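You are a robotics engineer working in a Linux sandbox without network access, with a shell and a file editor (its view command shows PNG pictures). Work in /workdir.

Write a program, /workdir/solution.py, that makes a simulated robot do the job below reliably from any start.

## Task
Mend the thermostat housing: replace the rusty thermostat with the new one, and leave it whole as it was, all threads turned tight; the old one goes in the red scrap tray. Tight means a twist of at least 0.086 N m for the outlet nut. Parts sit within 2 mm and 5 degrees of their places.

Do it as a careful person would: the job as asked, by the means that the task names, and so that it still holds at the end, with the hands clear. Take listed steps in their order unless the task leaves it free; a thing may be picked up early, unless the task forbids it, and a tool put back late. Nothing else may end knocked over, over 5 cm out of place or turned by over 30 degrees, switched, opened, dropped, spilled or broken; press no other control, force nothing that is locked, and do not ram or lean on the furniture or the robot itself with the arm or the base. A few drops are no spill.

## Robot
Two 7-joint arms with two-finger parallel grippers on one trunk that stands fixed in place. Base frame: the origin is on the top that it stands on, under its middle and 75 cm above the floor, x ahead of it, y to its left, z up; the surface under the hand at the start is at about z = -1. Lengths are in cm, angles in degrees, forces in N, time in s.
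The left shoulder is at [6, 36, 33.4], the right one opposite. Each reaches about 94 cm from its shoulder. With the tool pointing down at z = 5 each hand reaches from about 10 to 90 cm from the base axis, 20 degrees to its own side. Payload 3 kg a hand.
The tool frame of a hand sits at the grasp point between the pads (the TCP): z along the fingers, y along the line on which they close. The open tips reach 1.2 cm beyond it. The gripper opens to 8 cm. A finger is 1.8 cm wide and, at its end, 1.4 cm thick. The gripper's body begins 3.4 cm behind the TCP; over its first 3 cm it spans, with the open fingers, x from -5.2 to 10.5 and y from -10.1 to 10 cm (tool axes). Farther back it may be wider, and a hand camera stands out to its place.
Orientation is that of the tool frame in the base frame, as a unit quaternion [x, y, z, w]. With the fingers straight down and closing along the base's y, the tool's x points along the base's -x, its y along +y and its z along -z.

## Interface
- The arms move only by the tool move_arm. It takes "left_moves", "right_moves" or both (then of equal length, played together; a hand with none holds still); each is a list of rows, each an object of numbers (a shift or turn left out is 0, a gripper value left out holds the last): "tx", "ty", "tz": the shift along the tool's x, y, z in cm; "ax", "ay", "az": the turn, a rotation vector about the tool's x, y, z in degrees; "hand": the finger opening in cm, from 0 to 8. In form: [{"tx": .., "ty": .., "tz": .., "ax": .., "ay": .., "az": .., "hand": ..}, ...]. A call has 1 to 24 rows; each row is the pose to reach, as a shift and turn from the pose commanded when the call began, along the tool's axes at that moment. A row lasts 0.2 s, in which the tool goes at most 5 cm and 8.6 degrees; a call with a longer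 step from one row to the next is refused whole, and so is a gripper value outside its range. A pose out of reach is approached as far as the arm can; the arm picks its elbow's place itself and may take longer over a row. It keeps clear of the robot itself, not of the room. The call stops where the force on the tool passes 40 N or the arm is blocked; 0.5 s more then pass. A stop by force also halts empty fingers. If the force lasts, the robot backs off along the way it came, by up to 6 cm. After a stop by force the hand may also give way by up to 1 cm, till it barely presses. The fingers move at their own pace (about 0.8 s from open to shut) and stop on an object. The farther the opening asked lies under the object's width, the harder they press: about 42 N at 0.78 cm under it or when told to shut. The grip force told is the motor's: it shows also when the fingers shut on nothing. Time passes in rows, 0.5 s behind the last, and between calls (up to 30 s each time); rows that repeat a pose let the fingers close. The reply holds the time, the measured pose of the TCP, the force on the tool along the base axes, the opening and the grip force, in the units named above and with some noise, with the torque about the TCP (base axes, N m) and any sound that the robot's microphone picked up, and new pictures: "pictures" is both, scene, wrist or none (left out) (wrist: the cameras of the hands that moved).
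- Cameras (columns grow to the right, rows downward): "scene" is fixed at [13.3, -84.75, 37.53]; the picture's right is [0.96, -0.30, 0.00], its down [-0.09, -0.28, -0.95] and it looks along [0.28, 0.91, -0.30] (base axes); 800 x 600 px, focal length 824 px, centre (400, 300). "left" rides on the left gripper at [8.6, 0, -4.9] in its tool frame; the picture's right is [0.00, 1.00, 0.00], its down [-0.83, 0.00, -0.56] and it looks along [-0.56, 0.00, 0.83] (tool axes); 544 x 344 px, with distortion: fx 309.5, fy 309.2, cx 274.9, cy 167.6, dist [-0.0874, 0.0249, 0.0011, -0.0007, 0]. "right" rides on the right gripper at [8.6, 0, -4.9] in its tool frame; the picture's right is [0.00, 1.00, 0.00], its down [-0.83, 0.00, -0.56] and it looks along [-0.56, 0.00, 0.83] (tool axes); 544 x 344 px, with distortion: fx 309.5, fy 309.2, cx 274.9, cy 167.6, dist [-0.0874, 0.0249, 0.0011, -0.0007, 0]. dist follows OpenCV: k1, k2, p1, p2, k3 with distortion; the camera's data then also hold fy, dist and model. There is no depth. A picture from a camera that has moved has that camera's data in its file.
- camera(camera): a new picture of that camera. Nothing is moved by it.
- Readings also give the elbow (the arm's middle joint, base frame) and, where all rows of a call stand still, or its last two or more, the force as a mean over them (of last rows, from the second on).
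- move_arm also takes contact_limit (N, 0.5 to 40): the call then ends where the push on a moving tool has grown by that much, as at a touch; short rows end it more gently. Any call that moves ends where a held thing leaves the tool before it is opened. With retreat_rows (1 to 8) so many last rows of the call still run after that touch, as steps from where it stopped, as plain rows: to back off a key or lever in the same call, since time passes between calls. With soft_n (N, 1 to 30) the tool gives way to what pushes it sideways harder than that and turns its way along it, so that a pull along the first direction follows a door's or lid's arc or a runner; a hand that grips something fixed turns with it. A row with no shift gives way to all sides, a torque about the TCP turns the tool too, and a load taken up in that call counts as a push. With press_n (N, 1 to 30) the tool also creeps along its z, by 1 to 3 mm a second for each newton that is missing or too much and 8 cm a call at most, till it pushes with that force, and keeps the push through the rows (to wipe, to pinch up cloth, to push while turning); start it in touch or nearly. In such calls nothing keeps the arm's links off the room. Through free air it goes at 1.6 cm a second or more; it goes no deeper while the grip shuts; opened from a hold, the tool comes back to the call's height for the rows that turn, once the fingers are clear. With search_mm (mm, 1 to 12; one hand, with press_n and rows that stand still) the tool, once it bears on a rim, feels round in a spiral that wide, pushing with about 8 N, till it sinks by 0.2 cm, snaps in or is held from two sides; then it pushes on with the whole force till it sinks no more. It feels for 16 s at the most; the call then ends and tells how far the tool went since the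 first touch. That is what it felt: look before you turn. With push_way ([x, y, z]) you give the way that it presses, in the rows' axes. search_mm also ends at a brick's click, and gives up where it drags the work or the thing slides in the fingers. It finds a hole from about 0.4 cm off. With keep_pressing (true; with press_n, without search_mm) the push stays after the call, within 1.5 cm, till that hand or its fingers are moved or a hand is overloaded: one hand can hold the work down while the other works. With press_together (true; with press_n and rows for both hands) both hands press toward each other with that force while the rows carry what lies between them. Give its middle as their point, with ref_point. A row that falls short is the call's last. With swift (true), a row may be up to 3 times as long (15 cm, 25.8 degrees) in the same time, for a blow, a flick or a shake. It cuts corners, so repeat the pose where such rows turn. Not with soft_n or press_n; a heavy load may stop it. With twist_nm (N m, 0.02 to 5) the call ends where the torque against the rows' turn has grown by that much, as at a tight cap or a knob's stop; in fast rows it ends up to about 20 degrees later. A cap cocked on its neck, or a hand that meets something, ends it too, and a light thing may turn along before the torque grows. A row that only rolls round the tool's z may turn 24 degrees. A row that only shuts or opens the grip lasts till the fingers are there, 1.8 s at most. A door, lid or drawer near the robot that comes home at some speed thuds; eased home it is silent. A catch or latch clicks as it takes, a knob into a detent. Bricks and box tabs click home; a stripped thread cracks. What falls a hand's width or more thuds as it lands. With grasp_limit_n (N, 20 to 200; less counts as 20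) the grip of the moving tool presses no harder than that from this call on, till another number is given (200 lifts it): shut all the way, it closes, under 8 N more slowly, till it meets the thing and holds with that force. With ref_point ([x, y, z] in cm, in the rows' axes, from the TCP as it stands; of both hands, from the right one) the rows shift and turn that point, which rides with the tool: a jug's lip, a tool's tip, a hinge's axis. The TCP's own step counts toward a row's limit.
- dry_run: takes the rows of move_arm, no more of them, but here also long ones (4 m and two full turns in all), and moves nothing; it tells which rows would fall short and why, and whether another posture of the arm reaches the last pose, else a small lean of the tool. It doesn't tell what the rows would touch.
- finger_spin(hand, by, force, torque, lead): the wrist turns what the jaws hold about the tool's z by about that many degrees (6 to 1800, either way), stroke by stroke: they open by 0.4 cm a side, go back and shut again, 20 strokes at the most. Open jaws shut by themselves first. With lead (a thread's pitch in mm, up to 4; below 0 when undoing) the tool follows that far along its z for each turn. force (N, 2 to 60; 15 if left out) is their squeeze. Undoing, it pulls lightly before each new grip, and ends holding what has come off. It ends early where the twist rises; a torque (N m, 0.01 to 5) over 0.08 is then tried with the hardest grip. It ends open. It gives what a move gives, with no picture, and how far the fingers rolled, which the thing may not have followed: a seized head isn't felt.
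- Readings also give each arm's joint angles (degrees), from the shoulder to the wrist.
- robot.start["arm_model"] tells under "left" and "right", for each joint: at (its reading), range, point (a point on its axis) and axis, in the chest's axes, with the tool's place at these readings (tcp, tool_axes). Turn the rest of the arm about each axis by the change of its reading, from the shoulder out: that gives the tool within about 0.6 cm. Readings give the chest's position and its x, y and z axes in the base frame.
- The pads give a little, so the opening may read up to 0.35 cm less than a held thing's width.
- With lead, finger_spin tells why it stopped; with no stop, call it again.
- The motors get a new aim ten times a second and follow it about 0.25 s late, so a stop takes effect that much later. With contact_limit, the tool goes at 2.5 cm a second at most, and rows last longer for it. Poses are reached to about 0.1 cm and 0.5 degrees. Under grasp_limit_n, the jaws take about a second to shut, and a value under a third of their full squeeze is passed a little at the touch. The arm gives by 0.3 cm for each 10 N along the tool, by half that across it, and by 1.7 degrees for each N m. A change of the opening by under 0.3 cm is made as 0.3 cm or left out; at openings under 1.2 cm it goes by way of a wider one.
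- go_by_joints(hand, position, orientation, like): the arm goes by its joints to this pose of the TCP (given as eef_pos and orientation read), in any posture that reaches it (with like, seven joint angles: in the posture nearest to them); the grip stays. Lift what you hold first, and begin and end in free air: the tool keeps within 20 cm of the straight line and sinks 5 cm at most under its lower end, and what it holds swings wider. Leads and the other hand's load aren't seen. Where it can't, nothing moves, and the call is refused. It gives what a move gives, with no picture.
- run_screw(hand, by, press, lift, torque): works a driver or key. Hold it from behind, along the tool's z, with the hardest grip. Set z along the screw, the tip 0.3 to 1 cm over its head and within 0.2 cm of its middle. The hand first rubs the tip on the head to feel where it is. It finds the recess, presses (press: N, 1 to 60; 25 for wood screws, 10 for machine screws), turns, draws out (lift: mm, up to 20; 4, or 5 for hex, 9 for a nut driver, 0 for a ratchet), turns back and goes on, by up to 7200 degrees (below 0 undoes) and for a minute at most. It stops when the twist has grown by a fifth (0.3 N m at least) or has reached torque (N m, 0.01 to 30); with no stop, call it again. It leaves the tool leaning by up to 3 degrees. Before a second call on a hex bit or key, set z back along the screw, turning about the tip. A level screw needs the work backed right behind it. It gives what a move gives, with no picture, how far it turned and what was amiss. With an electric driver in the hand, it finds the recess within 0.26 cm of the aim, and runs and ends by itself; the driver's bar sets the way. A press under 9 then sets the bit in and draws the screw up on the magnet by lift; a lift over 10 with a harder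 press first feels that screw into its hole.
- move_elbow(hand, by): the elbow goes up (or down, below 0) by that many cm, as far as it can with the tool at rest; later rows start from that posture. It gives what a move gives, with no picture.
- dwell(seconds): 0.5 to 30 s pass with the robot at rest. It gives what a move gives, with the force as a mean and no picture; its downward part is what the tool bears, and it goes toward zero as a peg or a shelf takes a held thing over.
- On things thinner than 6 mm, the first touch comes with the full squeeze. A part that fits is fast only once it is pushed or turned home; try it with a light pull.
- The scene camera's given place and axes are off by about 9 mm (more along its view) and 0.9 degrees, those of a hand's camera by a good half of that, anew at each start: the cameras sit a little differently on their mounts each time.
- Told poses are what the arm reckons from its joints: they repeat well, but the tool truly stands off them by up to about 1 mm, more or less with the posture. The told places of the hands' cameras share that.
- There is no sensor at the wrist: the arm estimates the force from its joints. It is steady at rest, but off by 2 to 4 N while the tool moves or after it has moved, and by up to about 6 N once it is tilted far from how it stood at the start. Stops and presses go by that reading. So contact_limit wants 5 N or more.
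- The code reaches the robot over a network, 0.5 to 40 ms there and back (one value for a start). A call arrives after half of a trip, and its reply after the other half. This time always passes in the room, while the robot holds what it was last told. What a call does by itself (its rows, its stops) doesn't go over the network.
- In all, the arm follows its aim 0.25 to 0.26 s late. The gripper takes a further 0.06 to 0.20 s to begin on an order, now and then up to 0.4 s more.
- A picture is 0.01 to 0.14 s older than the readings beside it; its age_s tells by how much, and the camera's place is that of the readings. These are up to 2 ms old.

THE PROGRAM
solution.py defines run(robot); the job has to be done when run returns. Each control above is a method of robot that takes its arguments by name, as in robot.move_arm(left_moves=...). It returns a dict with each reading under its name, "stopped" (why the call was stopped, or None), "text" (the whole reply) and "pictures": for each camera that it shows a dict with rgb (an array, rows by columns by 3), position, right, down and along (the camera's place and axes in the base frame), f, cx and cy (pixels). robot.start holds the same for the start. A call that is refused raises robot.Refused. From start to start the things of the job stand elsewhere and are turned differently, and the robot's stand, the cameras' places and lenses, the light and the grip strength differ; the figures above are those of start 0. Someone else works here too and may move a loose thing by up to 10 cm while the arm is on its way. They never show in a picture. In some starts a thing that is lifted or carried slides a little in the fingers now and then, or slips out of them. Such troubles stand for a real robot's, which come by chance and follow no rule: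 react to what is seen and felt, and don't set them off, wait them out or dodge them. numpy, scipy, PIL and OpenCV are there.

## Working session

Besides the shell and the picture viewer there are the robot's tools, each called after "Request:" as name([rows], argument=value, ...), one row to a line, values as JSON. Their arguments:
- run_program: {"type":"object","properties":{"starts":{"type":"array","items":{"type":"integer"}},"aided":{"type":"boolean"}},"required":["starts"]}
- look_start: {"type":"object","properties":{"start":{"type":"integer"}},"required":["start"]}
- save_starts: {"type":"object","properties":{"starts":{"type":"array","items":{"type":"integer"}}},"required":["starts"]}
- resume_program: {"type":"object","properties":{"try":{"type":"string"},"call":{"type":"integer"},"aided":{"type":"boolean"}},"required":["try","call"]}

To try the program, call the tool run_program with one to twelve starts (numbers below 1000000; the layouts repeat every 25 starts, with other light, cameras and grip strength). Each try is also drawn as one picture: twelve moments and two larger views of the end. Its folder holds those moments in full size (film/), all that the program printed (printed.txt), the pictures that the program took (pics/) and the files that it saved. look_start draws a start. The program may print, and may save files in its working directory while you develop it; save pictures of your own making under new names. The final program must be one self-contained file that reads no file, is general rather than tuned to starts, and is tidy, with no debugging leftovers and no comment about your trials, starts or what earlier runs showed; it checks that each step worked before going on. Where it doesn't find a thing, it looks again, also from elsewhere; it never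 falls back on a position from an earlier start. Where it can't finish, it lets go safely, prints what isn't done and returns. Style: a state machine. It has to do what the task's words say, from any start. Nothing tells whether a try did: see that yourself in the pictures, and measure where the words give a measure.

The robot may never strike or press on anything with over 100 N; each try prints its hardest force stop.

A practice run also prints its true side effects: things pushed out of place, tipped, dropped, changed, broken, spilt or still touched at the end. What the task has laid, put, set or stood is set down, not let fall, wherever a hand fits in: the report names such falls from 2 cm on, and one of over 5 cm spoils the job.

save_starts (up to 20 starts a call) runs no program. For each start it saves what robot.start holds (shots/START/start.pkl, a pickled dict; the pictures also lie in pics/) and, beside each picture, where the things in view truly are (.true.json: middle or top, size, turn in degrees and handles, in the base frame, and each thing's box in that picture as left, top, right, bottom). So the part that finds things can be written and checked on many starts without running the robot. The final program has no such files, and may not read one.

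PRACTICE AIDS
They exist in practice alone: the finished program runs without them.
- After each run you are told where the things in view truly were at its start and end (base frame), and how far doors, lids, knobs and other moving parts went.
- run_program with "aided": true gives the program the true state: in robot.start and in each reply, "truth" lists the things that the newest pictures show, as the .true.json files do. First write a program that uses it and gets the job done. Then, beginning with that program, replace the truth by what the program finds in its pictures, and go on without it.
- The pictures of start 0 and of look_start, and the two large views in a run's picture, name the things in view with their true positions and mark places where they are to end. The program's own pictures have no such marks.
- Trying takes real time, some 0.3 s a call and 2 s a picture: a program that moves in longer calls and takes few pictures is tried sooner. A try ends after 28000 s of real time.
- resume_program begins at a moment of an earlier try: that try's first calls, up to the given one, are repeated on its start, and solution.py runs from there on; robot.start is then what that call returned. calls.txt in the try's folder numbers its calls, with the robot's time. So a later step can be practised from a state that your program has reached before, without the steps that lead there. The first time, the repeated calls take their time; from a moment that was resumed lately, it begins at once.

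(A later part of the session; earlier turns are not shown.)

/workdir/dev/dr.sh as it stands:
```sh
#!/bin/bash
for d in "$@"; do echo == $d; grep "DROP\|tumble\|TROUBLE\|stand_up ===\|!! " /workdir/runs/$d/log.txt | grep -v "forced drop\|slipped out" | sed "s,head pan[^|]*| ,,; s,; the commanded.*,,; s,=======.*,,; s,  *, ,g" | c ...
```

```bash
cd /workdir && dev/dr.sh 038_start215 038_start209 038_start210 038_start211 038_start300 038_start301 038_start302 038_start308 | grep -v "thud$\|stand_up $" | uniq -f2 | cut -c1-150
```

```text
== 038_start215
 54 84 !! move_arm stopped in row 6 (left hand): the held thing left the tool
 54 84 DROP housing [ 16.95 -15.64 14.03 -116.91 -14.3 ] from housing
 151 278 DROP nut [36.39 7.1 13.37 33.08 -0. ] from housing 24.9
 190 321 tumble nut 0.99 at [36.48 7.14 -0.38] [36.26 7.08 -0.34] lean 0.68 way -148.6 err [-0.04 0.08 -0.09] -26.8 tilt 0
 243 470 DROP nut [31.04 3. 7.56 -0. 0.12] from housing 18.6
 281 508 tumble nut 0.99 at [31.1 3.04 -0.93] [31.06 3.09 -0.31] lean 1.08 way -132.25 err [-0.05 0.08 -0.06] 29.7 tilt 0
 335 653 DROP nut [ 25.96 -22.47 13.37 -146.59 0.04] from housing 9.2
 373 692 tumble nut 0.99 at [ 26.31 -22.34 0.17] [ 25.97 -22.42 -0.28] lean 0.55 way -174.17 err [ 0.06 -0.02 -0.03] 26.6 tilt 0
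 422 747 TROUBLE in approach no hand gets there l1 r227 l287 l282 r228
 471 841 DROP new thermostat [ 34.59 -1.8 13.7 130.52 42.17] from housing 16.7
 510 884 tumble new thermostat 0.88 at [26.11 -3.75 2.7 ] [28.72 -2.83 1.08] lean 65.32 way -163.17 err [-0.08 0.03 0.05] -0.2 tilt 65
 510 884 TROUBLE in approach no hand gets there r10 r9 l10
== 038_start209
 84 184 DROP nut [ 29.12 -7.66 13.31 -129.06 -0.03] from housing 7.4
 121 221 tumble nut 0.92 at [29.23 -7.49 0.68] [29.19 -7.65 0.68] lean 0.51 way 160.08 err [-0.02 -0.05 0.03] -26.8 tilt 0
 121 221 TROUBLE in approach no hand gets there l123 l122 r122
 125 232 TROUBLE in approach no hand gets there l124 l122 r122
== 038_start210
 172 394 DROP nut [ 20.8 11.86 12.99 201.76 0. ] from housing 8.0
 210 435 tumble nut 0.98 at [12.92 10.47 -1.35] [12.99 10.48 -0.72] lean 0.19 way -172.68 err [ 0.09 -0.02 0.03] -27.3 tilt 0
 262 577 DROP nut [ 32.95 -8.07 8.64 240. -0.04] from housing 20.6
 300 617 tumble nut 0.92 at [32.24 -8.12 0.03] [32.86 -7.94 0.13] lean 93.4 way -166.43 err [ 0.13 -0.07 0.1 ] -29.1 tilt 93
 326 667 TROUBLE in stand_up the nut was put down askew
 361 706 tumble nut 0.95 at [31.07 -9.21 -1.07] [31.03 -9.06 -0.71] lean 0.77 way 105.37 err [ 0.03 -0.06 0.04] 29.2 tilt 0
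 387 736 TROUBLE in approach no hand gets there l232 r182 r1 r1 l9
 406 776 DROP rusty thermostat [23.04 -4. 12.36 -0.02 0.18] from housing 17.1
 449 824 tumble rusty thermostat 0.9 at [18.6 -6.03 1.79] [20.99 -5.08 0.65] lean 64.99 way -158.35 err [0.04 0.03 0.03] 0.1 tilt 65
 449 824 TROUBLE in approach no hand gets there r10 r7 l7
 455 840 TROUBLE in approach no hand gets there r9 r7 l7
== 038_start211
 111 224 DROP nut [ 25.04 -2.07 10.36 -60. -0.02] from housing 13.0
 148 260 tumble nut 1.0 at [25.02 -1.98 -0.98] [25.01 -2.02 -0.89] lean 0.24 way -160.86 err [ 0. -0.02 0.06] -22.0 tilt 0
 202 406 DROP nut [30.06 3. 11.85 0. 0.23] from housing 19.0
 240 444 tumble nut 1.0 at [30.28 2.84 -0.98] [30. 2.88 -0.89] lean 0.72 way -130.07 err [-0. -0.03 0.06] 29.7 tilt 0
 293 594 DROP nut [ 19. -1.01 4.03 -60. 0.16] from housing 14.8
 331 631 tumble nut 0.97 at [18.73 -0.96 -1.26] [18.9 -0.97 -0.9 ] lean 0.34 way -66.73 err [0.01 0.03 0.05] -28.7 tilt 0
 343 643 DROP outlet [ 23.99 -14.96 11.38 -209.63 0. ] from housing 0.0
 380 683 tumble outlet 0.43 at [ 13.46 -29.9 -1.95] [ 14.34 -30.61 -2.76] lean 52.74 way -178.22 err [-12.51 -17.78 -7.98] -8.7 tilt 0
 395 704 tumble outlet 0.86 at [ 23.99 -14.96 4.3 ] [ 23.95 -15. 4.32] lean 0.1 way -62.05 err [-0.31 -2.07 0.02] 0.4 tilt 0
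 421 752 TROUBLE in approach no hand gets there l227 r1 l11 l1 r227
 442 799 DROP rusty thermostat [ 24.08 3.84 12.78 -240.21 -1.3 ] from housing 18.8
 484 854 tumble rusty thermostat 0.81 at [22.99 9.94 2.1 ] [23.37 7.81 0.44] lean 65.0 way 101.1 err [0.01 0.06 0.02] 0.3 tilt 65
 484 854 TROUBLE in approach no hand gets there l3 l2 r4
== 038_start300
 54 77 DROP housing [ 24.99 -8.97 9.64 -175.97 -0.46] from housing
 58 86 !! move_arm stops so far: 1, the hardest at 43 N | stopped in row 22 (left hand): the force on the tool passed its limit at 43 N (the readings 
 58 86 TROUBLE in undo_nut the housing does not come down
 127 245 DROP nut [ 31.69 -11.22 13.3 -133. 0. ] from housing 6.9
 128 246 !! move_arm heard: thud | stops so far: 1, the hardest at 43 N
 164 286 tumble nut 0.94 at [34.88 -9.37 0.39] [35.53 -9.18 0.48] lean 99.05 way -164.77 err [ 0. 0.08 -0.1 ] 7.9 tilt 100
 164 286 TROUBLE in approach no hand gets there l134 l133 r133
== 038_start301
 142 496 DROP nut [ 22.14 -7.78 13.39 -61.66 0.02] from housing 4.0
 179 531 tumble nut 0.81 at [ 29.41 -11.31 0.44] [ 29.29 -11.52 0.89] lean 179.63 way -133.4 err [-0.02 0.08 0.04] -29.1 tilt 180
 205 585 TROUBLE in stand_up the nut was put down askew
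 237 621 tumble nut 0.97 at [25.79 1.51 0.44] [26.1 2.12 0.5 ] lean 98.6 way -119.03 err [-0.06 0.05 -0.08] -29.3 tilt 102
 261 666 TROUBLE in stand_up the nut was put down askew
 293 702 tumble nut 0.84 at [25.24 1.24 0.44] [25.47 1.71 0.52] lean 95.56 way -128.09 err [-0.06 0.08 -0.03] -26.0 tilt 93
 322 754 TROUBLE in stand_up the nut was put down askew
 354 788 tumble nut 0.92 at [25.51 1.24 0.44] [25.74 1.73 0.56] lean 96.16 way -120.67 err [-0.04 0.05 -0. ] -25.5 tilt 93
 378 836 TROUBLE in stand_up the nut was put down askew
 410 869 tumble nut 0.91 at [25.51 1.24 0.44] [25.85 1.82 0.58] lean 96.49 way -118.63 err [-0.01 0.04 0.02] -24.1 tilt 93
 434 916 TROUBLE in stand_up the nut was put down askew
 466 949 tumble nut 0.9 at [25.51 1.24 0.71] [25.72 1.71 0.59] lean 96.02 way -120.07 err [-0.05 0.04 0.03] -25.4 tilt 93
 492 996 TROUBLE in stand_up the nut was put down askew
 524 1031 tumble nut 0.9 at [25.51 1.24 0.44] [25.76 1.65 0.51] lean 95.42 way -119.41 err [-0.01 -0.02 -0.04] -25.9 tilt 93
 551 1075 TROUBLE in stand_up the nut was put down askew
 583 1110 tumble nut 0.89 at [25.51 1.24 0.44] [25.79 1.7 0.57] lean 96.28 way -122.07 err [0. 0.04 0.01] -26.8 tilt 93
 608 1156 TROUBLE in stand_up the nut was put down askew
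 640 1189 tumble nut 0.89 at [25.51 1.24 0.44] [25.81 1.82 0.52] lean 96.27 way -119.82 err [-0.06 0.04 -0.04] -24.6 tilt 93
 664 1236 TROUBLE in stand_up the nut was put down askew
== 038_start302
 85 301 DROP nut [ 30.94 1. 8.31 -180. -0.11] from housing 16.5
 123 343 tumble nut 0.99 at [31.41 1.13 -0.1 ] [31.1 1.05 -0.06] lean 0.11 way 57.95 err [ 0. -0.05 -0.01] 7.0 tilt 0
 176 611 DROP nut [ 39.01 3.98 10.29 -60. 0.16] from housing 24.2
 219 660 tumble nut 0.98 at [39.09 3.74 -0.38] [39.04 3.87 -0.04] lean 0.52 way -159.35 err [ 0.04 -0.03 0.01] 28.7 tilt 0
 269 894 DROP nut [ 18.94 -15.83 13.75 -106.92 0. ] from housing 4.7
 308 938 tumble nut 0.0 at [38.14 -8.26 1.01] [38.13 -8.29 0.65] lean 0.0 way -109.71 err [ 7.03 -9.39 0.7 ] -0.0 tilt 0
 327 960 tumble nut 0.0 at [ 20.11 -11.31 5.18] [ 20.11 -11.31 4.8 ] lean 0.0 way 0.0 err [1.21 4.49 3.85] -14.0 tilt 0
 342 980 tumble nut 0.0 at [ 17.4 -14.9 -1.76] [ 17.4 -14.9 -2.14] lean 0.0 way 0.0 err [-1.5 0.9 -3.09] -14.0 tilt 0
 358 1000 tumble nut 0.0 at [23.48 -9.09 2.67] [22.88 -8.57 2.37] lean 0.18 way 78.14 err [3.98 7.24 1.42] -10.7 tilt 0
 392 1040 tumble nut 0.0 at [23.41 -9.06 2.94] [22.84 -8.55 2.43] lean 1.08 way 177.72 err [3.93 7.25 1.48] 7.8 tilt 0
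 407 1058 tumble nut 0.0 at [ 20.11 -11.31 5.18] [ 20.11 -11.31 4.8 ] lean 0.0 way 0.0 err [1.21 4.49 3.85] -14.0 tilt 0
 422 1074 tumble nut 1.0 at [ 18.98 -16.25 1.56] [ 18.97 -15.79 0.99] lean 0.32 way -119.61 err [0.07 0.01 0.04] 30.0 tilt 0
 422 1074 TROUBLE in approach no hand gets there l154 l155 r171
 424 1080 TROUBLE in approach no hand gets there l158 l155 r171
 426 1084 TROUBLE in approach no hand gets there l164 l155 r171
 428 1089 TROUBLE in approach no hand gets there l165 l155 r171
== 038_start308
 48 72 DROP housing [ 21.17 -2.28 12.39 -65.74 0. ] from housing
 91 118 DROP housing [ 25.02 -4.01 10.36 -205.6 -0.03] from housing
 96 128 !! move_arm stops so far: 1, the hardest at 42 N | stopped in row 3 (left hand): the force on the tool passed its limit at 42 N (the readings 
 96 128 TROUBLE in undo_nut the housing does not come down
 166 285 DROP nut [ 28.42 -9.64 13.55 -207.95 0. ] from housing 6.5
 167 286 !! move_arm heard: thud | stops so far: 1, the hardest at 42 N
 203 324 tumble nut 0.89 at [ 28.51 -10.13 1.44] [28.43 -9.73 0.93] lean 0.74 way -95.88 err [ 0.03 -0.03 0.08] -29.2 tilt 0
 203 324 TROUBLE in approach no hand gets there l134 l133 r134
```

```bash
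cd /workdir && ls runs/038_start306/film; sed -n 330,342p runs/038_start306/calls.txt | cut -c1-200; grep "dry" runs/038_start306/log.txt | head -3; grep -m4 spot runs/038_start306/log.txt; echo; for s in 215 210 211; do awk '/stand_up ====/{f=1} f' runs/038_start$s/log.txt | grep -c dry;  awk '/stand_up ====/{f=1} f' runs/038_start$s/log.txt | tail -12 | head -6 | cut -c1-200; done; echo; awk '$1>=33 && $1<=140' runs/038_start301/log.txt | cut -c1-150
```

```text
00_0s.png
01_28s.png
02_76s.png
03_99s.png
04_148s.png
05_192s.png
06_275s.png
07_349s.png
08_494s.png
09_622s.png
10_815s.png
11_865s.png
330 650.1 s move_arm
331 650.1 s camera
332 650.2 s dry_run
333 651.0 s move_arm
334 653.9 s move_arm
335 654.6 s move_arm
336 654.6 s camera
337 654.8 s dry_run
338 655.5 s move_arm
339 660.9 s move_arm
340 662.9 s move_arm
341 664.1 s move_arm
342 665.3 s move_arm
  14     16   spot housing 0.35 [  7.67 -13.82  -0.37] 67.44 0.0 err [0.23 0.04 0.13] -0.6 tilt 0
  14     16   spot scrap tray 0.6 [11.74 13.44 -0.67] 99.53 0.0 
  14     16   spot leaflet 0.39 [ 35.33 -17.56  -0.79] 2.82 0.0 err [ 0.17 -0.09 -0.44] -0.2 tilt 0
  14     16   spot new thermostat 0.55 [ 26.79 -10.33  -0.57] 1.21 0.0 err [ 0.29  0.07 -0.19] 0.2 tilt 0

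0
 522    913  recover ========= cpu 101
 524    917  stand_up ========= cpu 101
 524    917    TROUBLE in approach no hand gets there r10 r9 l10
STAND_UP: no hand gets there
 524    917  recover ========= cpu 104
 526    921  stand_up ========= cpu 104
0
 461    853  recover ========= cpu 97
 463    857  stand_up ========= cpu 97
 463    857    TROUBLE in approach no hand gets there r9 r7 l7
STAND_UP: no hand gets there
 463    857  recover ========= cpu 100
 465    862  stand_up ========= cpu 100
0
 496    884  recover ========= cpu 105
 498    888  stand_up ========= cpu 105
 498    888    TROUBLE in approach no hand gets there l3 l2 r4
STAND_UP: no hand gets there
 498    888  recover ========= cpu 107
 500    892  stand_up ========= cpu 107

  33     46    sees housing True 0.91 [ 20.53 -11.42  -0.23] 18.08 err [ 0.07 -0.03  0.07] 0.1 tilt 0
  33     46   calibrate 0.87 [-0.11 -0.14  0.04] [-0.02  0.05 -0.47] [ 20.47 -11.38  -0.31] err [ 0.01  0.01 -0.01] 0.5 tilt 0
  33     46  undo_nut ========= cpu 5
  36     49   approach left [  25.21   -9.79   13.39 -161.46    0.  ] cost l3 r13 l2 q [ 49.  12.  18. 138.  -6.  31. -89.]
  37     49   sees housing True 0.77 [ 20.44 -11.39  -0.31] 18.54 err [-0.02  0.   -0.01] 0.5 tilt 0
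  39     51   sees housing True 0.84 [ 20.44 -11.4   -0.31] 18.57 err [-0.02 -0.   -0.01] 0.6 tilt 0
  40     52   settle [-0.04 -0.04 -0.01] [ 0.18 -0.36] F [0.7 0.5 2.6]
  42     54   settle [-0.02 -0.05  0.  ] [ 0.18 -0.36] F [ 0.4 -0.7  0.5]
  46     59    go [-0.02 -0.07  0.46] F [-1.3  3.2 10.1] 1.26
  49     62    go [-0.   -0.09  0.09] F [ 1.7 -3.1  4. ] 1.26
  51     64   wrench_nut 30 0.0 err [-0.08  0.06  0.16] -29.5 tilt 0 hyaw [-72.0]
  56    116   sees housing True 0.9 [ 20.45 -11.4   -0.31] 18.92 err [-0.   -0.01 -0.01] -0.1 tilt 0
  61    173   sees housing True 0.88 [ 20.53 -11.41  -0.31] 19.12 err [ 0.07  0.08 -0.01] 0.1 tilt 0
  66    227   sees housing True 0.88 [ 20.47 -11.45  -0.31] 19.23 err [ 0.02  0.04 -0.01] 0.2 tilt 0
  71    289   sees housing True 0.87 [ 20.49 -11.5   -0.31] 19.34 err [ 0.04 -0.02 -0.01] 0.3 tilt 0
  75    294   go [-0.01 -0.01 -0.06] F [-1.2 -1.3 -1. ] 1.26
  76    295   go [-0.   -0.05 -0.05] F [-0.9 -0.8  0.1] 1.26
  78    296   grasp nut 1.26 21.4 [0.07 0.   1.48] F [-0.9 -1.   0.1]
  80    297   check_hold nut 0.96 gap 1.26 fit [0.07 0.   1.52] [-0. -0. -0.] hold [0.07 0.   1.48]  err [ 0.02  0.02 -0.  ] 0.9 tilt 0
  83    305   approach left [31.06 -1.   13.37  0.   -0.22] cost l12 l24 q [ 55.   5.   0. 148.   0.  27.  56.]
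  84    305   check_hold nut 0.96 gap 1.26 fit [0.07 0.   1.53] [-0.  0.  0.] hold [0.07 0.   1.48]  err [-0.02  0.02 -0.04] 0.2 tilt 0
  86    310   check_hold nut 1.0 gap 1.26 fit [0.07 0.   1.52] [0. 0. 0.] hold [0.07 0.   1.48]  err [ 0.02  0.03 -0.08] 1.1 tilt 0
  87    312   go [-0.07  0.01  0.13] F [-0.4  0.3  4.8] 1.26
  91    316   sees nut True 0.94 [30.89 -1.01 -0.31] 0.26 err [-0.01 -0.01 -0.06] 0.3 tilt 0
  91    316  undo_nut ========= cpu 9
  94    319   approach left [ 16.7   -8.24  13.39 -40.66   0.  ] cost l3 r13 l6 l8 r129 q [ 68.   6.   8. 146.  -2.  28.  37.]
  95    319   sees housing True 0.84 [ 20.49 -11.43  -0.31] 19.5 err [-0.06  0.05 -0.01] 0.5 tilt 0
  97    322   sees housing True 0.85 [ 20.51 -11.44  -0.31] 19.51 err [-0.04  0.05 -0.01] 0.5 tilt 0
  99    323   settle [-0.01  0.02 -0.01] [ 0.25 -0.04] F [ 0.1 -0.7  0.5]
 101    325   settle [-0.01 -0.   -0.04] [ 0.25 -0.04] F [ 0.7 -0.9  0.4]
 105    330    go [-0.05 -0.    0.39] F [ 0.   2.7 11.7] 1.26
 108    333    go [-0.04 -0.03  0.03] F [-0.2 -0.6  3.7] 1.26
 110    335   wrench_nut 30 0.0 err [ 0.03 -0.02  0.1 ] -29.4 tilt 0 hyaw [-70.0]
 115    379   sees housing True 0.87 [ 20.46 -11.45  -0.31] 19.9 err [ 0.01  0.04 -0.01] -0.1 tilt 0
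 120    407   sees housing True 0.88 [ 20.46 -11.42  -0.31] 19.78 err [ 0.01  0.06 -0.01] -0.2 tilt 0
 125    455   sees housing True 0.89 [ 20.49 -11.37  -0.31] 19.88 err [ 0.05  0.01 -0.01] -0.1 tilt 0
 130    484   sees housing True 0.88 [ 20.49 -11.38  -0.31] 20.21 err [ 0.05  0.   -0.01] 0.2 tilt 0
 134    489   go [ 0.   -0.07 -0.04] F [ 0.9 -0.5 -0.6] 1.41
 135    490   go [ 0.01 -0.06 -0.05] F [ 0.1  0.2 -0.8] 1.41
 137    491   grasp nut 1.41 21.7 [-0.03  0.    1.5 ] F [ 0.1  0.3 -0.9]
 139    492   check_hold nut 0.98 gap 1.41 fit [-0.03  0.    1.51] [ 0. -0. -0.] hold [-0.03  0.    1.5 ]  err [ 0.13 -0.05 -0.08] -20.4 tilt 0
```

View /workdir/runs/038_start306/film.png

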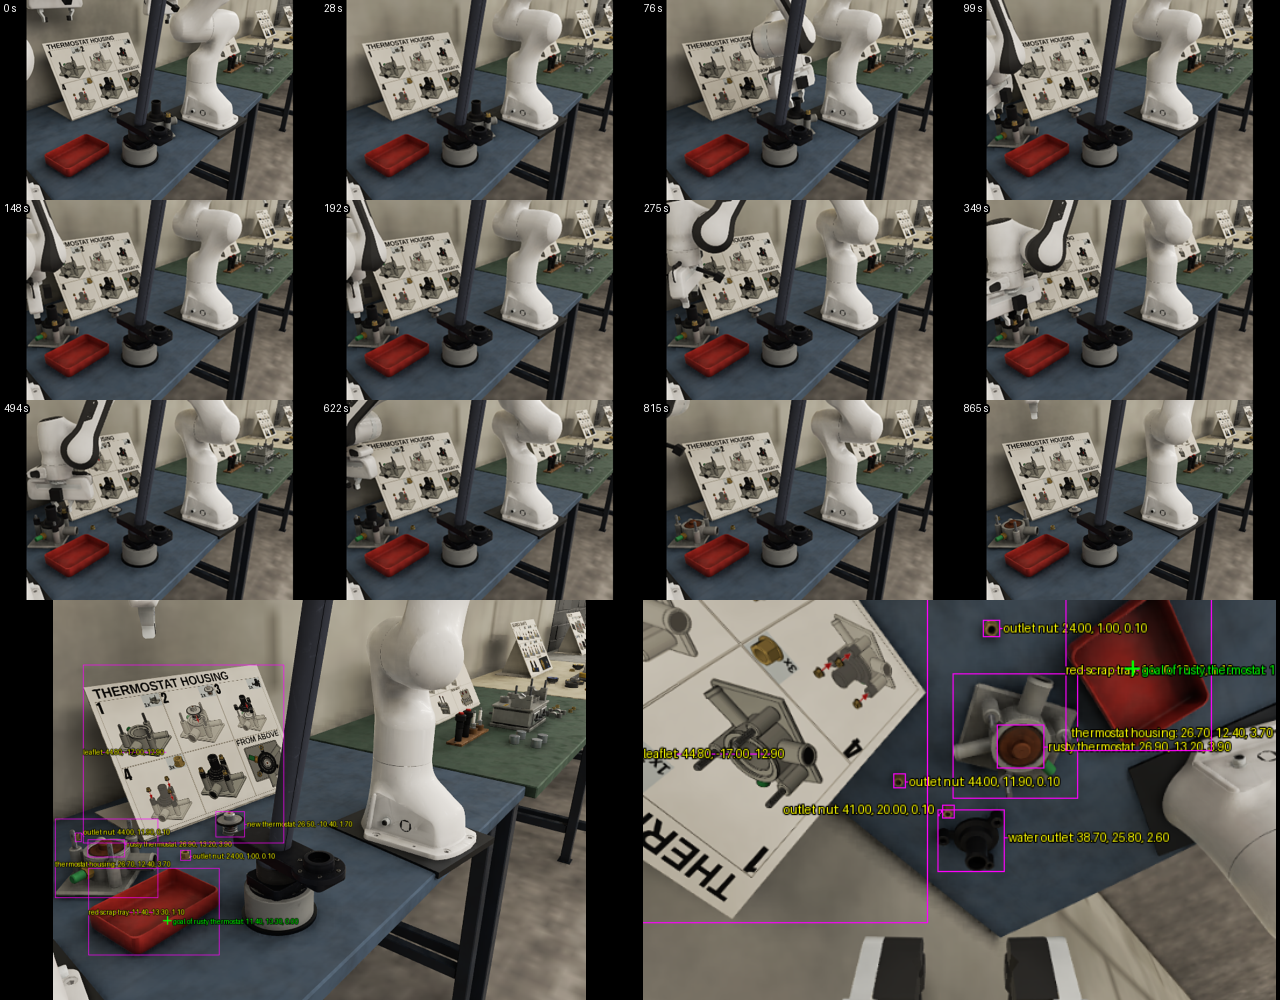

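```bash
cd /workdir && wc -l src/*.py && cat build.sh && cat src/a_head.py src/b*.py
```

```text
   16 src/a_head.py
  151 src/b_kin.py
  142 src/c_arm.py
  141 src/d_solid.py
   49 src/e_parts.py
  283 src/f_see.py
  298 src/g_bench.py
  333 src/h_hand.py
  307 src/i_job.py
 1720 total
#!/bin/bash
# build.sh [final | RUN CALL [patch.py]]
cd /workdir
if [ "$1" = final ]; then cat src/*.py > solution.py
else cat src/*.py dev/log.py $3 > solution.py
  [ -n "$2" ] && sed -i "s/^RESUME = None/RESUME = ('$1', $2)/" solution.py
fi
python -c "exec(open('solution.py').read())" && wc -l solution.py
"""Replace the rusty thermostat of a thermostat housing.

Lengths are in cm and angles in degrees. A tool pose is (x, y, z, yaw, tilt): the fingers point down at tilt 0,
the hand camera looks along the yaw, and the tilt is about the line on which the fingers close.
"""
from collections import Counter, namedtuple
from contextlib import suppress
from enum import Enum, auto
from functools import cache
from itertools import product

import cv2
import numpy as np
from scipy import ndimage
from scipy.spatial import ConvexHull
from scipy.spatial.transform import Rotation


# ---------------------------------------------------------------- the robot's shape

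SIDES = {'left': 1.0, 'right': -1.0}
SHOULDER = (6.0, 36.0)
LINKS = [(0, 33.4, 0), (0, 0, -90), (0, 31.6, 90), (8.25, 0, 90), (-8.25, 38.4, -90), (0, 0, 90), (8.8, 20.7, 90)]
JOINT_SIGN = np.array([1, 1, 1, -1, 1, -1, 1.0])
JOINT_ZERO = np.array([0, 0, 0, 0, 0, 180, 180.0])
# The sixth joint is kept above zero, where the wrist would flip over.
JOINT_LOW = np.array([-164, -99, -164, 6, -164, 0, -209.0])
JOINT_HIGH = np.array([164, 99, 164, 174, 164, 179, 119.0])
# Capsules as (link, one end, other end, radius); link 7 is the tool frame.
ARM_CAPSULES = [
    (0, (-10, 0, 0), (-2, 0, 1), 9.5), (0, (0, 0, 6), (0, 0, 20), 6.8),
    (1, (0, -1, -10), (0, -5, 0), 6.0), (1, (0, -7, 0), (0, 7, 0), 6.0),
    (2, (0, 0, 5), (0, -10, 1), 6.0), (2, (0, -12, 0), (0, -22, 0), 6.0),
    (3, (1, 0, -7), (8.25, 4, 0), 5.6), (4, (0, 0, -5.5), (0, 0, 5.5), 5.5), (4, (0, 0, 4), (-8.25, 8, 0), 5.6),
    (5, (0, 0, -28), (0, 0, -21), 5.6), (5, (0, 3, -18), (0, 5, -16), 4.5), (5, (0, 8, -13), (0, 9, -5), 3.2),
    (5, (0, 8, 0), (0, 0, 0), 4.8), (6, (4, 0, 0), (8.8, 0, 0), 4.8), (6, (8.8, 4, 0), (8.8, -6, 0), 4.6),
    (7, (3, 0, -12.5), (6, 0, -12.5), 3.0), (7, (0, -7.7, -9.2), (0, 7.7, -9.2), 3.0),
    (7, (0, -8, -5.6), (0, 8, -5.6), 2.3), (7, (8.7, 0, -5.3), (8.7, 0, -5.3), 2.0),
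    (7, (-4, -1.2, -5.9), (-4, 1.2, -5.9), 1.9), (7, (-3.6, 0, -9), (-3.6, 0, -9), 2.4)]
MAST_CAPSULES = [((0, 0, 1), (0, 0, 5), 5.0), ((-8, 0, 10), (4.3, 0, 10), 2.8), ((0, 0, 11), (-14, 0, 80), 1.8)]
ARMS_APART = 2.5


def heading(angle):
    """The level unit vector(s) at this angle from the base's x."""
    angle = np.radians(angle)
    return np.stack([np.cos(angle), np.sin(angle)], -1)


def bearing(vector):
    return np.degrees(np.arctan2(vector[..., 1], vector[..., 0]))


def wrap(angle, period=360.0):
    return (angle + period / 2) % period - period / 2


def turn_z(angle):
    c, s = heading(angle)
    return np.array([[c, -s, 0], [s, c, 0], [0, 0, 1.0]])


def tool_axes(pose):
    """Rotation matrices of tool poses."""
    pose = np.asarray(pose, float)
    yaw, tilt = np.radians(pose[..., 3]), np.radians(pose[..., 4])
    c, s, ct, st = np.cos(yaw), np.sin(yaw), np.cos(tilt), np.sin(tilt)
    return np.stack([np.stack([-c * ct, -s * ct, st], -1), np.stack([-s, c, 0 * c], -1),
                     np.stack([-c * st, -s * st, -ct], -1)], -1)


def pose_of(frame):
    """The tool pose nearest to a frame."""
    return np.array([*frame[:3, 3], bearing(frame[:, 1]) - 90, np.degrees(np.arctan2(frame[2, 0], -frame[2, 2]))])


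def link_frames(joints, side):
    """Frames of the links 0 to 7 for any batch of joint angles. The left arm is the right one's mirror image."""
    angles = np.radians(np.asarray(joints) * JOINT_SIGN + JOINT_ZERO)
    frame = np.zeros(angles.shape[:-1] + (4, 4)) + np.diag([1, -SIDES[side], 1, 1])
    frame[..., :2, 3] = SHOULDER[0], SIDES[side] * SHOULDER[1]
    frames = [frame]
    for i, (a, d, twist) in enumerate(LINKS):
        c, s = np.cos(angles[..., i]), np.sin(angles[..., i])
        ct, st = heading(twist)
        step = np.zeros_like(frame)
        step[..., :3, 0] = np.stack([c, s * ct, s * st], -1)
        step[..., :3, 1] = np.stack([-s, c * ct, c * st], -1)
        step[..., :3, 2] = 0, -st, ct
        step[..., :, 3] = a, -st * d, ct * d, 1
        frame = frame @ step
        frames.append(frame)
    frames[-1] = frames[-1] * [1, -SIDES[side], 1, 1]
    return np.stack(frames, -3)


def roll_out(joints, paths, side):
    """Joint angles along each of a batch of tool paths, and how far the tool falls short on them."""
    joints = np.tile(np.asarray(joints, float), (len(paths), 1))
    wanted = tool_axes(paths)
    track, short = [], []
    for k in range(paths.shape[1]):
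        for attempt in range(3):
            frames = link_frames(joints, side)
            tool = frames[:, 7]
            turn = 0.5 * np.cross(tool[:, :3, :3], wanted[:, k], axis=1).sum(2)
            error = np.concatenate([(paths[:, k, :3] - tool[:, :3, 3]) / 30, turn], 1)
            if attempt == 2:
                break
            axes = frames[:, 1:, :3, 2] * (-SIDES[side] * JOINT_SIGN)[:, None]
            levers = np.cross(axes, tool[:, None, :3, 3] - frames[:, 1:, :3, 3]) / 30
            columns = np.concatenate([levers, axes], 2)
            gram = columns.transpose(0, 2, 1) @ columns + 1e-3 * np.eye(6)
            step = np.degrees(columns @ np.linalg.solve(gram, error[..., None]))[..., 0]
            joints = np.clip(joints + np.clip(step, -25, 25), JOINT_LOW, JOINT_HIGH)
        track.append(joints)
        short.append(30 * np.linalg.norm(error, axis=1))
    return np.stack(track, 1), np.stack(short, 1)


def capsule_balls(capsules):
    """Rows of (link, x, y, z, radius) that fill the capsules."""
    balls = []
    for link, a, b, radius in capsules:
        count = 1 + int(np.ceil(np.linalg.norm(np.subtract(a, b)) / (1.3 * radius)))
        balls += [(link, *point, radius) for point in np.linspace(a, b, count)]
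    return np.array(balls)


ARM_BALLS = capsule_balls([c for c in ARM_CAPSULES if c[0] >= 3])


def ball_centres(frames, balls=ARM_BALLS):
    own = frames[..., balls[:, 0].astype(int), :3, :]
    return np.einsum('...nij,nj->...ni', own[..., :3], balls[:, 1:4]) + own[..., 3]


def placed_capsules(joints, side, last_link=7):
    frames = link_frames(joints, side)
    return [(frames[link, :3] @ (*a, 1), frames[link, :3] @ (*b, 1), radius)
            for link, a, b, radius in ARM_CAPSULES if link <= last_link]


def capsule_distance(points, capsules):
    """Distance from each point to the nearest of the capsules."""
    nearest = np.full(points.shape[:-1], np.inf)
    for a, b, radius in capsules:
        along, offset = np.subtract(b, a), points - a
        share = np.clip(offset @ along / (along @ along + 1e-9), 0, 1)
        offset = offset - share[..., None] * along
        nearest = np.minimum(nearest, np.sqrt(np.einsum('...i,...i', offset, offset)) - radius)
    return nearest


def self_clearance(track, side, other_joints):
    """How far an arm stays from the mast, the other arm and its own column."""
    other = 'left' if side == 'right' else 'right'
    frames = link_frames(track, side)
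    centres = ball_centres(frames)
    gaps = np.minimum(capsule_distance(centres, MAST_CAPSULES),
                      capsule_distance(centres, placed_capsules(other_joints, other)) - ARMS_APART) - ARM_BALLS[:, 4]
    outer = ARM_BALLS[:, 0] >= 6
    own = capsule_distance(centres[..., outer, :], placed_capsules(np.zeros(7), side, 0))
    shoulder = frames[..., 1, :3, :]
    local = np.einsum('...ij,...ni->...nj', shoulder[..., :3], centres[..., outer, :] - shoulder[..., None, :, 3])
    own = np.minimum(own, capsule_distance(local, [c[1:] for c in ARM_CAPSULES if c[0] == 1]))
    return np.minimum(gaps.min(-1), (own - ARM_BALLS[outer, 4]).min(-1)), centres
```

```bash
cd /workdir && ls src dev && cat src/c*.py src/d*.py
```

```text
dev:
aid.py
base0.py
dims.json
dr.sh
drop.py
e1.py
e10.py
e11.py
e12.py
e13.py
e2.py
e3.py
e4.py
e5.py
e6.py
e7.py
e8.py
e9.py
geo.py
geofit.py
kin0.py
layouts.json
layouts.py
log.py
mount0.npy
off.py
p1.py
p2.py
tr.sh
v.py
z.py

src:
a_head.py
b_kin.py
c_arm.py
d_solid.py
e_parts.py
f_see.py
g_bench.py
h_hand.py
i_job.py


# ---------------------------------------------------------------- driving one arm

class Trouble(Exception):
    """A step did not work."""


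class OutOfReach(Trouble):
    """No hand gets to where a step needs it."""


def raised(pose, by):
    return np.add(pose, (0, 0, by, 0, 0))


def turned(pose, by):
    return np.add(pose, (0, 0, 0, by, 0))


def subdivide(path, step, turn):
    """The poses after the first one along a path, no more than step and turn apart."""
    poses = []
    for a, b in zip(path[:-1], path[1:]):
        change = np.subtract(b, a)
        count = max(np.linalg.norm(change[:3]) / step, np.linalg.norm(change[3:]) / turn)
        poses += list(np.linspace(a, b, 1 + max(1, int(np.ceil(count - 1e-6))))[1:])
    return poses


class Arm:
    """One arm: its newest readings and the pose it was last told to take."""

    def __init__(self, robot, side):
        self.robot, self.side, self.sign = robot, side, SIDES[side]
        self.mount, self.calibrated, self.table_colour = np.zeros(6), False, None
        self.read(robot.start)
        self.adopt()

    def read(self, reply):
        self.reply = reply
        self.position = np.array(reply[self.side + '_eef_pos'])
        self.axes = Rotation.from_quat(reply[self.side + '_orientation']).as_matrix()
        self.frame = np.vstack([np.column_stack([self.axes, self.position]), (0, 0, 0, 1)])
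        self.joints = np.array(reply[self.side + '_joint angles'])
        self.gap = reply[self.side + '_finger_gap']
        self.force = np.array(reply[self.side + '_wrist_force'])
        self.twist = reply[self.side + '_ft_torque'][2]
        return reply['stopped']

    def stands_at(self, pose, distance, angle):
        miss = Rotation.from_matrix(self.axes.T @ tool_axes(pose)).magnitude()
        return np.linalg.norm(self.position - pose[:3]) < distance and np.degrees(miss) < angle

    def adopt(self):
        """Go on from where the tool stands."""
        self.aim = self.position, self.axes
        self.pose = pose_of(self.frame)

    def rows(self, poses):
        position, axes = self.aim
        rows, before = [], np.zeros(3)
        for pose in poses:
            turn = Rotation.from_matrix(axes.T @ tool_axes(pose)).as_rotvec(degrees=True)
            long_way = turn * (1 - 360 / max(np.linalg.norm(turn), 1e-9))
            before = min(turn, long_way, key=lambda option: np.linalg.norm(option - before))
            values = [*(axes.T @ (pose[:3] - position)), *before]
            rows.append(dict(zip(('tx', 'ty', 'tz', 'ax', 'ay', 'az'), (round(float(v), 4) for v in values))))
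        return rows

    def play(self, poses, openings=None, **options):
        """Go through the poses, a row each. Returns why the arm stopped, or None."""
        for first in range(0, len(poses), 24):
            part = np.array(poses[first:first + 24])
            rows = self.rows(part)
            for row, opening in zip(rows, (openings or [])[first:]):
                row['hand'] = float(opening)
            stopped = self.read(self.robot.move_arm(**{self.side + '_moves': rows}, **options))
            if not stopped and not self.stands_at(part[-1], 1.5, 4.0):
                stopped = 'fell short'
            if stopped:
                self.adopt()
                return stopped
            self.pose = part[-1]
            self.aim = self.pose[:3], tool_axes(self.pose)
        return None

    def go(self, *path, opening=None, step=4.0, turn=7.5, **options):
        """Go along a path by so many cm and degrees a row. Returns why the arm stopped, or None."""
        path = np.array([self.pose, *path])
        path[1:, 3] -= 360 * np.round((path[1, 3] - path[0, 3]) / 360)
        poses = subdivide(path, step, turn)
        return self.play(poses, None if opening is None else [opening] * len(poses), **options)

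    def move(self, *path, **options):
        """Go along a path on which nothing is expected to stop the tool."""
        stopped = self.go(*path, **options)
        if stopped:
            raise Trouble(f'the {self.side} arm stopped: {stopped}')

    def lower(self, pose, step=0.5):
        """Go down to a pose slowly, ready to stop at a touch."""
        self.move(pose, step=step, contact_limit=14)

    def settle(self, pose, tolerance):
        """Go to a pose in free air and take out what the tool misses it by."""
        self.move(pose, step=1.0)
        for _ in range(8):
            miss = self.position - pose[:3]
            if np.linalg.norm(miss * (1, 1, 0.4)) < tolerance and self.stands_at(pose, 1.0, 0.6):
                break
            self.aim = self.aim[0] + 0.6 * miss, self.aim[1] if self.stands_at(pose, 1.0, 0.6) else self.axes
            self.move(pose)

    def jaws(self, opening, limit=200):
        self.move(self.pose, opening=opening, grasp_limit_n=limit)
        return self.gap

    def is_held_back(self):
        """Whether what the jaws grip resists a light pull upward."""
        pose, bearing_down = self.pose, self.force[2]
        self.move(raised(pose, 0.35), step=0.12)
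        pull = bearing_down - self.force[2]
        self.move(pose, step=0.12)
        return pull > 3.5

    def reaches(self, path):
        try:
            reply = self.robot.dry_run(**{self.side + '_moves': self.rows(path)})
        except self.robot.Refused:
            return False
        return 'fall short' not in reply['text']

    def take_posture(self, joints):
        """Go to these joint angles through free air."""
        tool = link_frames(joints, self.side)[7]
        stopped = self.read(self.robot.go_by_joints(
            hand=self.side, position=tool[:3, 3].tolist(), like=[float(angle) for angle in joints],
            orientation=Rotation.from_matrix(tool[:3, :3]).as_quat().tolist()))
        self.adopt()
        if stopped:
            raise Trouble(f'the {self.side} arm stopped: {stopped}')


# ---------------------------------------------------------------- the things' shapes

def frame_at(position, yaw=0.0):
    frame = np.eye(4)
    frame[:3, :3], frame[:3, 3] = turn_z(yaw), position
    return frame


def nudge(change):
    """The frame of a shift and a rotation vector in radians."""
    frame = frame_at(change[:3])
    frame[:3, :3] = Rotation.from_rotvec(change[3:]).as_matrix()
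    return frame


def carried(frame, points):
    return points @ frame[:3, :3].T + frame[:3, 3]


def within(frame, points):
    return (points - frame[:3, 3]) @ frame[:3, :3]


def angle_between(frame, other):
    return np.degrees(np.arccos(np.clip((np.trace(frame[:3, :3].T @ other[:3, :3]) - 1) / 2, -1, 1)))


class Solid:
    """A convex piece of one paint. Only the outline of a crisp one is measured."""

    def __init__(self, paint, corners, crisp=True):
        self.paint, self.corners, self.crisp = paint, np.asarray(corners, float), crisp
        self.faces = np.unique(ConvexHull(self.corners).equations.round(5), axis=0)
        self.centre = self.corners.mean(0)
        self.radius = np.linalg.norm(self.corners - self.centre, axis=1).max()

    def distance(self, points):
        """At least how far the points are from the solid."""
        return (points @ self.faces[:, :3].T + self.faces[:, 3]).max(-1)

    def hit(self, origin, rays):
        """How far each unit ray goes before it meets the solid."""
        lengths = np.full(len(rays), np.inf)
        toward = self.centre - origin
        near = rays @ toward > np.sqrt(max(toward @ toward - self.radius ** 2, 0))
        if near.any():
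            slope = rays[near] @ self.faces[:, :3].T + 1e-12
            reach = -(self.faces[:, :3] @ origin + self.faces[:, 3]) / slope
            enter, leave = np.where(slope < 0, reach, 0).max(1), np.where(slope > 0, reach, np.inf).min(1)
            lengths[near] = np.where(enter < leave, enter, np.inf)
        return lengths


def rings(profile, sides):
    around = heading(np.arange(sides) * 360 / sides)
    return np.concatenate([np.column_stack([radius * around, np.full(sides, z)]) for radius, z in profile])


def post(paint, *profile, at=(0, 0), sides=24, crisp=True):
    """An upright solid from (radius, height) pairs."""
    return Solid(paint, rings(profile, sides) + (*at, 0), crisp)


def spout(paint, *profile, angle, height, crisp=True):
    """A level solid from (radius, distance from the middle) pairs."""
    return Solid(paint, carried(frame_at((0, 0, height), angle), rings(profile, 16)[:, [2, 1, 0]]), crisp)


def block(paint, xs, ys, zs, crisp=True):
    return Solid(paint, [(x, y, z) for x in xs for y in ys for z in zs], crisp)


BULK_WAYS = np.vstack([rings(heading(np.array([0, 27, 60])), 8), (0, 0, 1)])

# How high over a thing's bottom the fingertips stand, its width there, the jaws' opening, and the angles that fit.
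Grip = namedtuple('Grip', 'tips width opening yaws tilts', defaults=[range(0, 360, 20), (0, -15, 15, -28, 30, 42, 52)])


class Thing:
    """Something rigid, the parts that it bears, and the frame in which it was last known to be."""

    def __init__(self, name, solids, frame=None, period=360, grip=None):
        self.name, self.own_solids, self.frame, self.period, self.grip = name, solids, frame, period, grip
        self.bear({})

    def bear(self, parts):
        """From now on it bears these parts, each in a frame relative to its own."""
        self.parts = parts
        self.solids = self.own_solids + [Solid(solid.paint, carried(frame, solid.corners), solid.crisp)
                                         for part, frame in parts.items() for solid in part.solids]
        self.corners = np.vstack([solid.corners for solid in self.solids])
        self.radius = np.linalg.norm(self.corners[:, :2], axis=1).max()
        self.bulk = (self.corners @ BULK_WAYS.T).max(0)

    def distance(self, points, closely=-np.inf):
        """Roughly how far the points are from its bulk; those that are closely by it, from its very solids."""
        local = within(self.frame, points)
        distances = np.linalg.norm(local, axis=-1) - self.bulk.max()
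        near = distances < 12
        distances[near] = (local[near] @ BULK_WAYS.T - self.bulk).max(-1)
        close = distances < closely
        distances[close] = np.min([solid.distance(local[close]) for solid in self.solids], 0)
        return distances

    @property
    def wide(self):
        return self.radius > 2

    @property
    def alike_all_round(self):
        return self.period <= 60

    @property
    def top(self):
        return carried(self.frame, self.corners)[:, 2].max()

    @property
    def place(self):
        return self.frame[:3, 3]

    @property
    def yaw(self):
        return bearing(self.frame[:, 0])

    @property
    def lean(self):
        return np.degrees(np.arccos(np.clip(self.frame[2, 2], -1, 1)))


def first_hits(things, origin, targets):
    """For the rays toward the targets: the solids that they may meet, which one each meets (-1: none), and where."""
    rays = targets - origin
    rays /= np.linalg.norm(rays, axis=1, keepdims=True)
    solids, lengths = [], [np.full(len(rays), 1e6)]
    for thing in things:
        local = within(thing.frame, origin), rays @ thing.frame[:3, :3]
        solids += thing.solids
        lengths += [solid.hit(*local) for solid in thing.solids]
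    return solids, np.argmin(lengths, 0) - 1, origin + np.min(lengths, 0)[:, None] * rays
```

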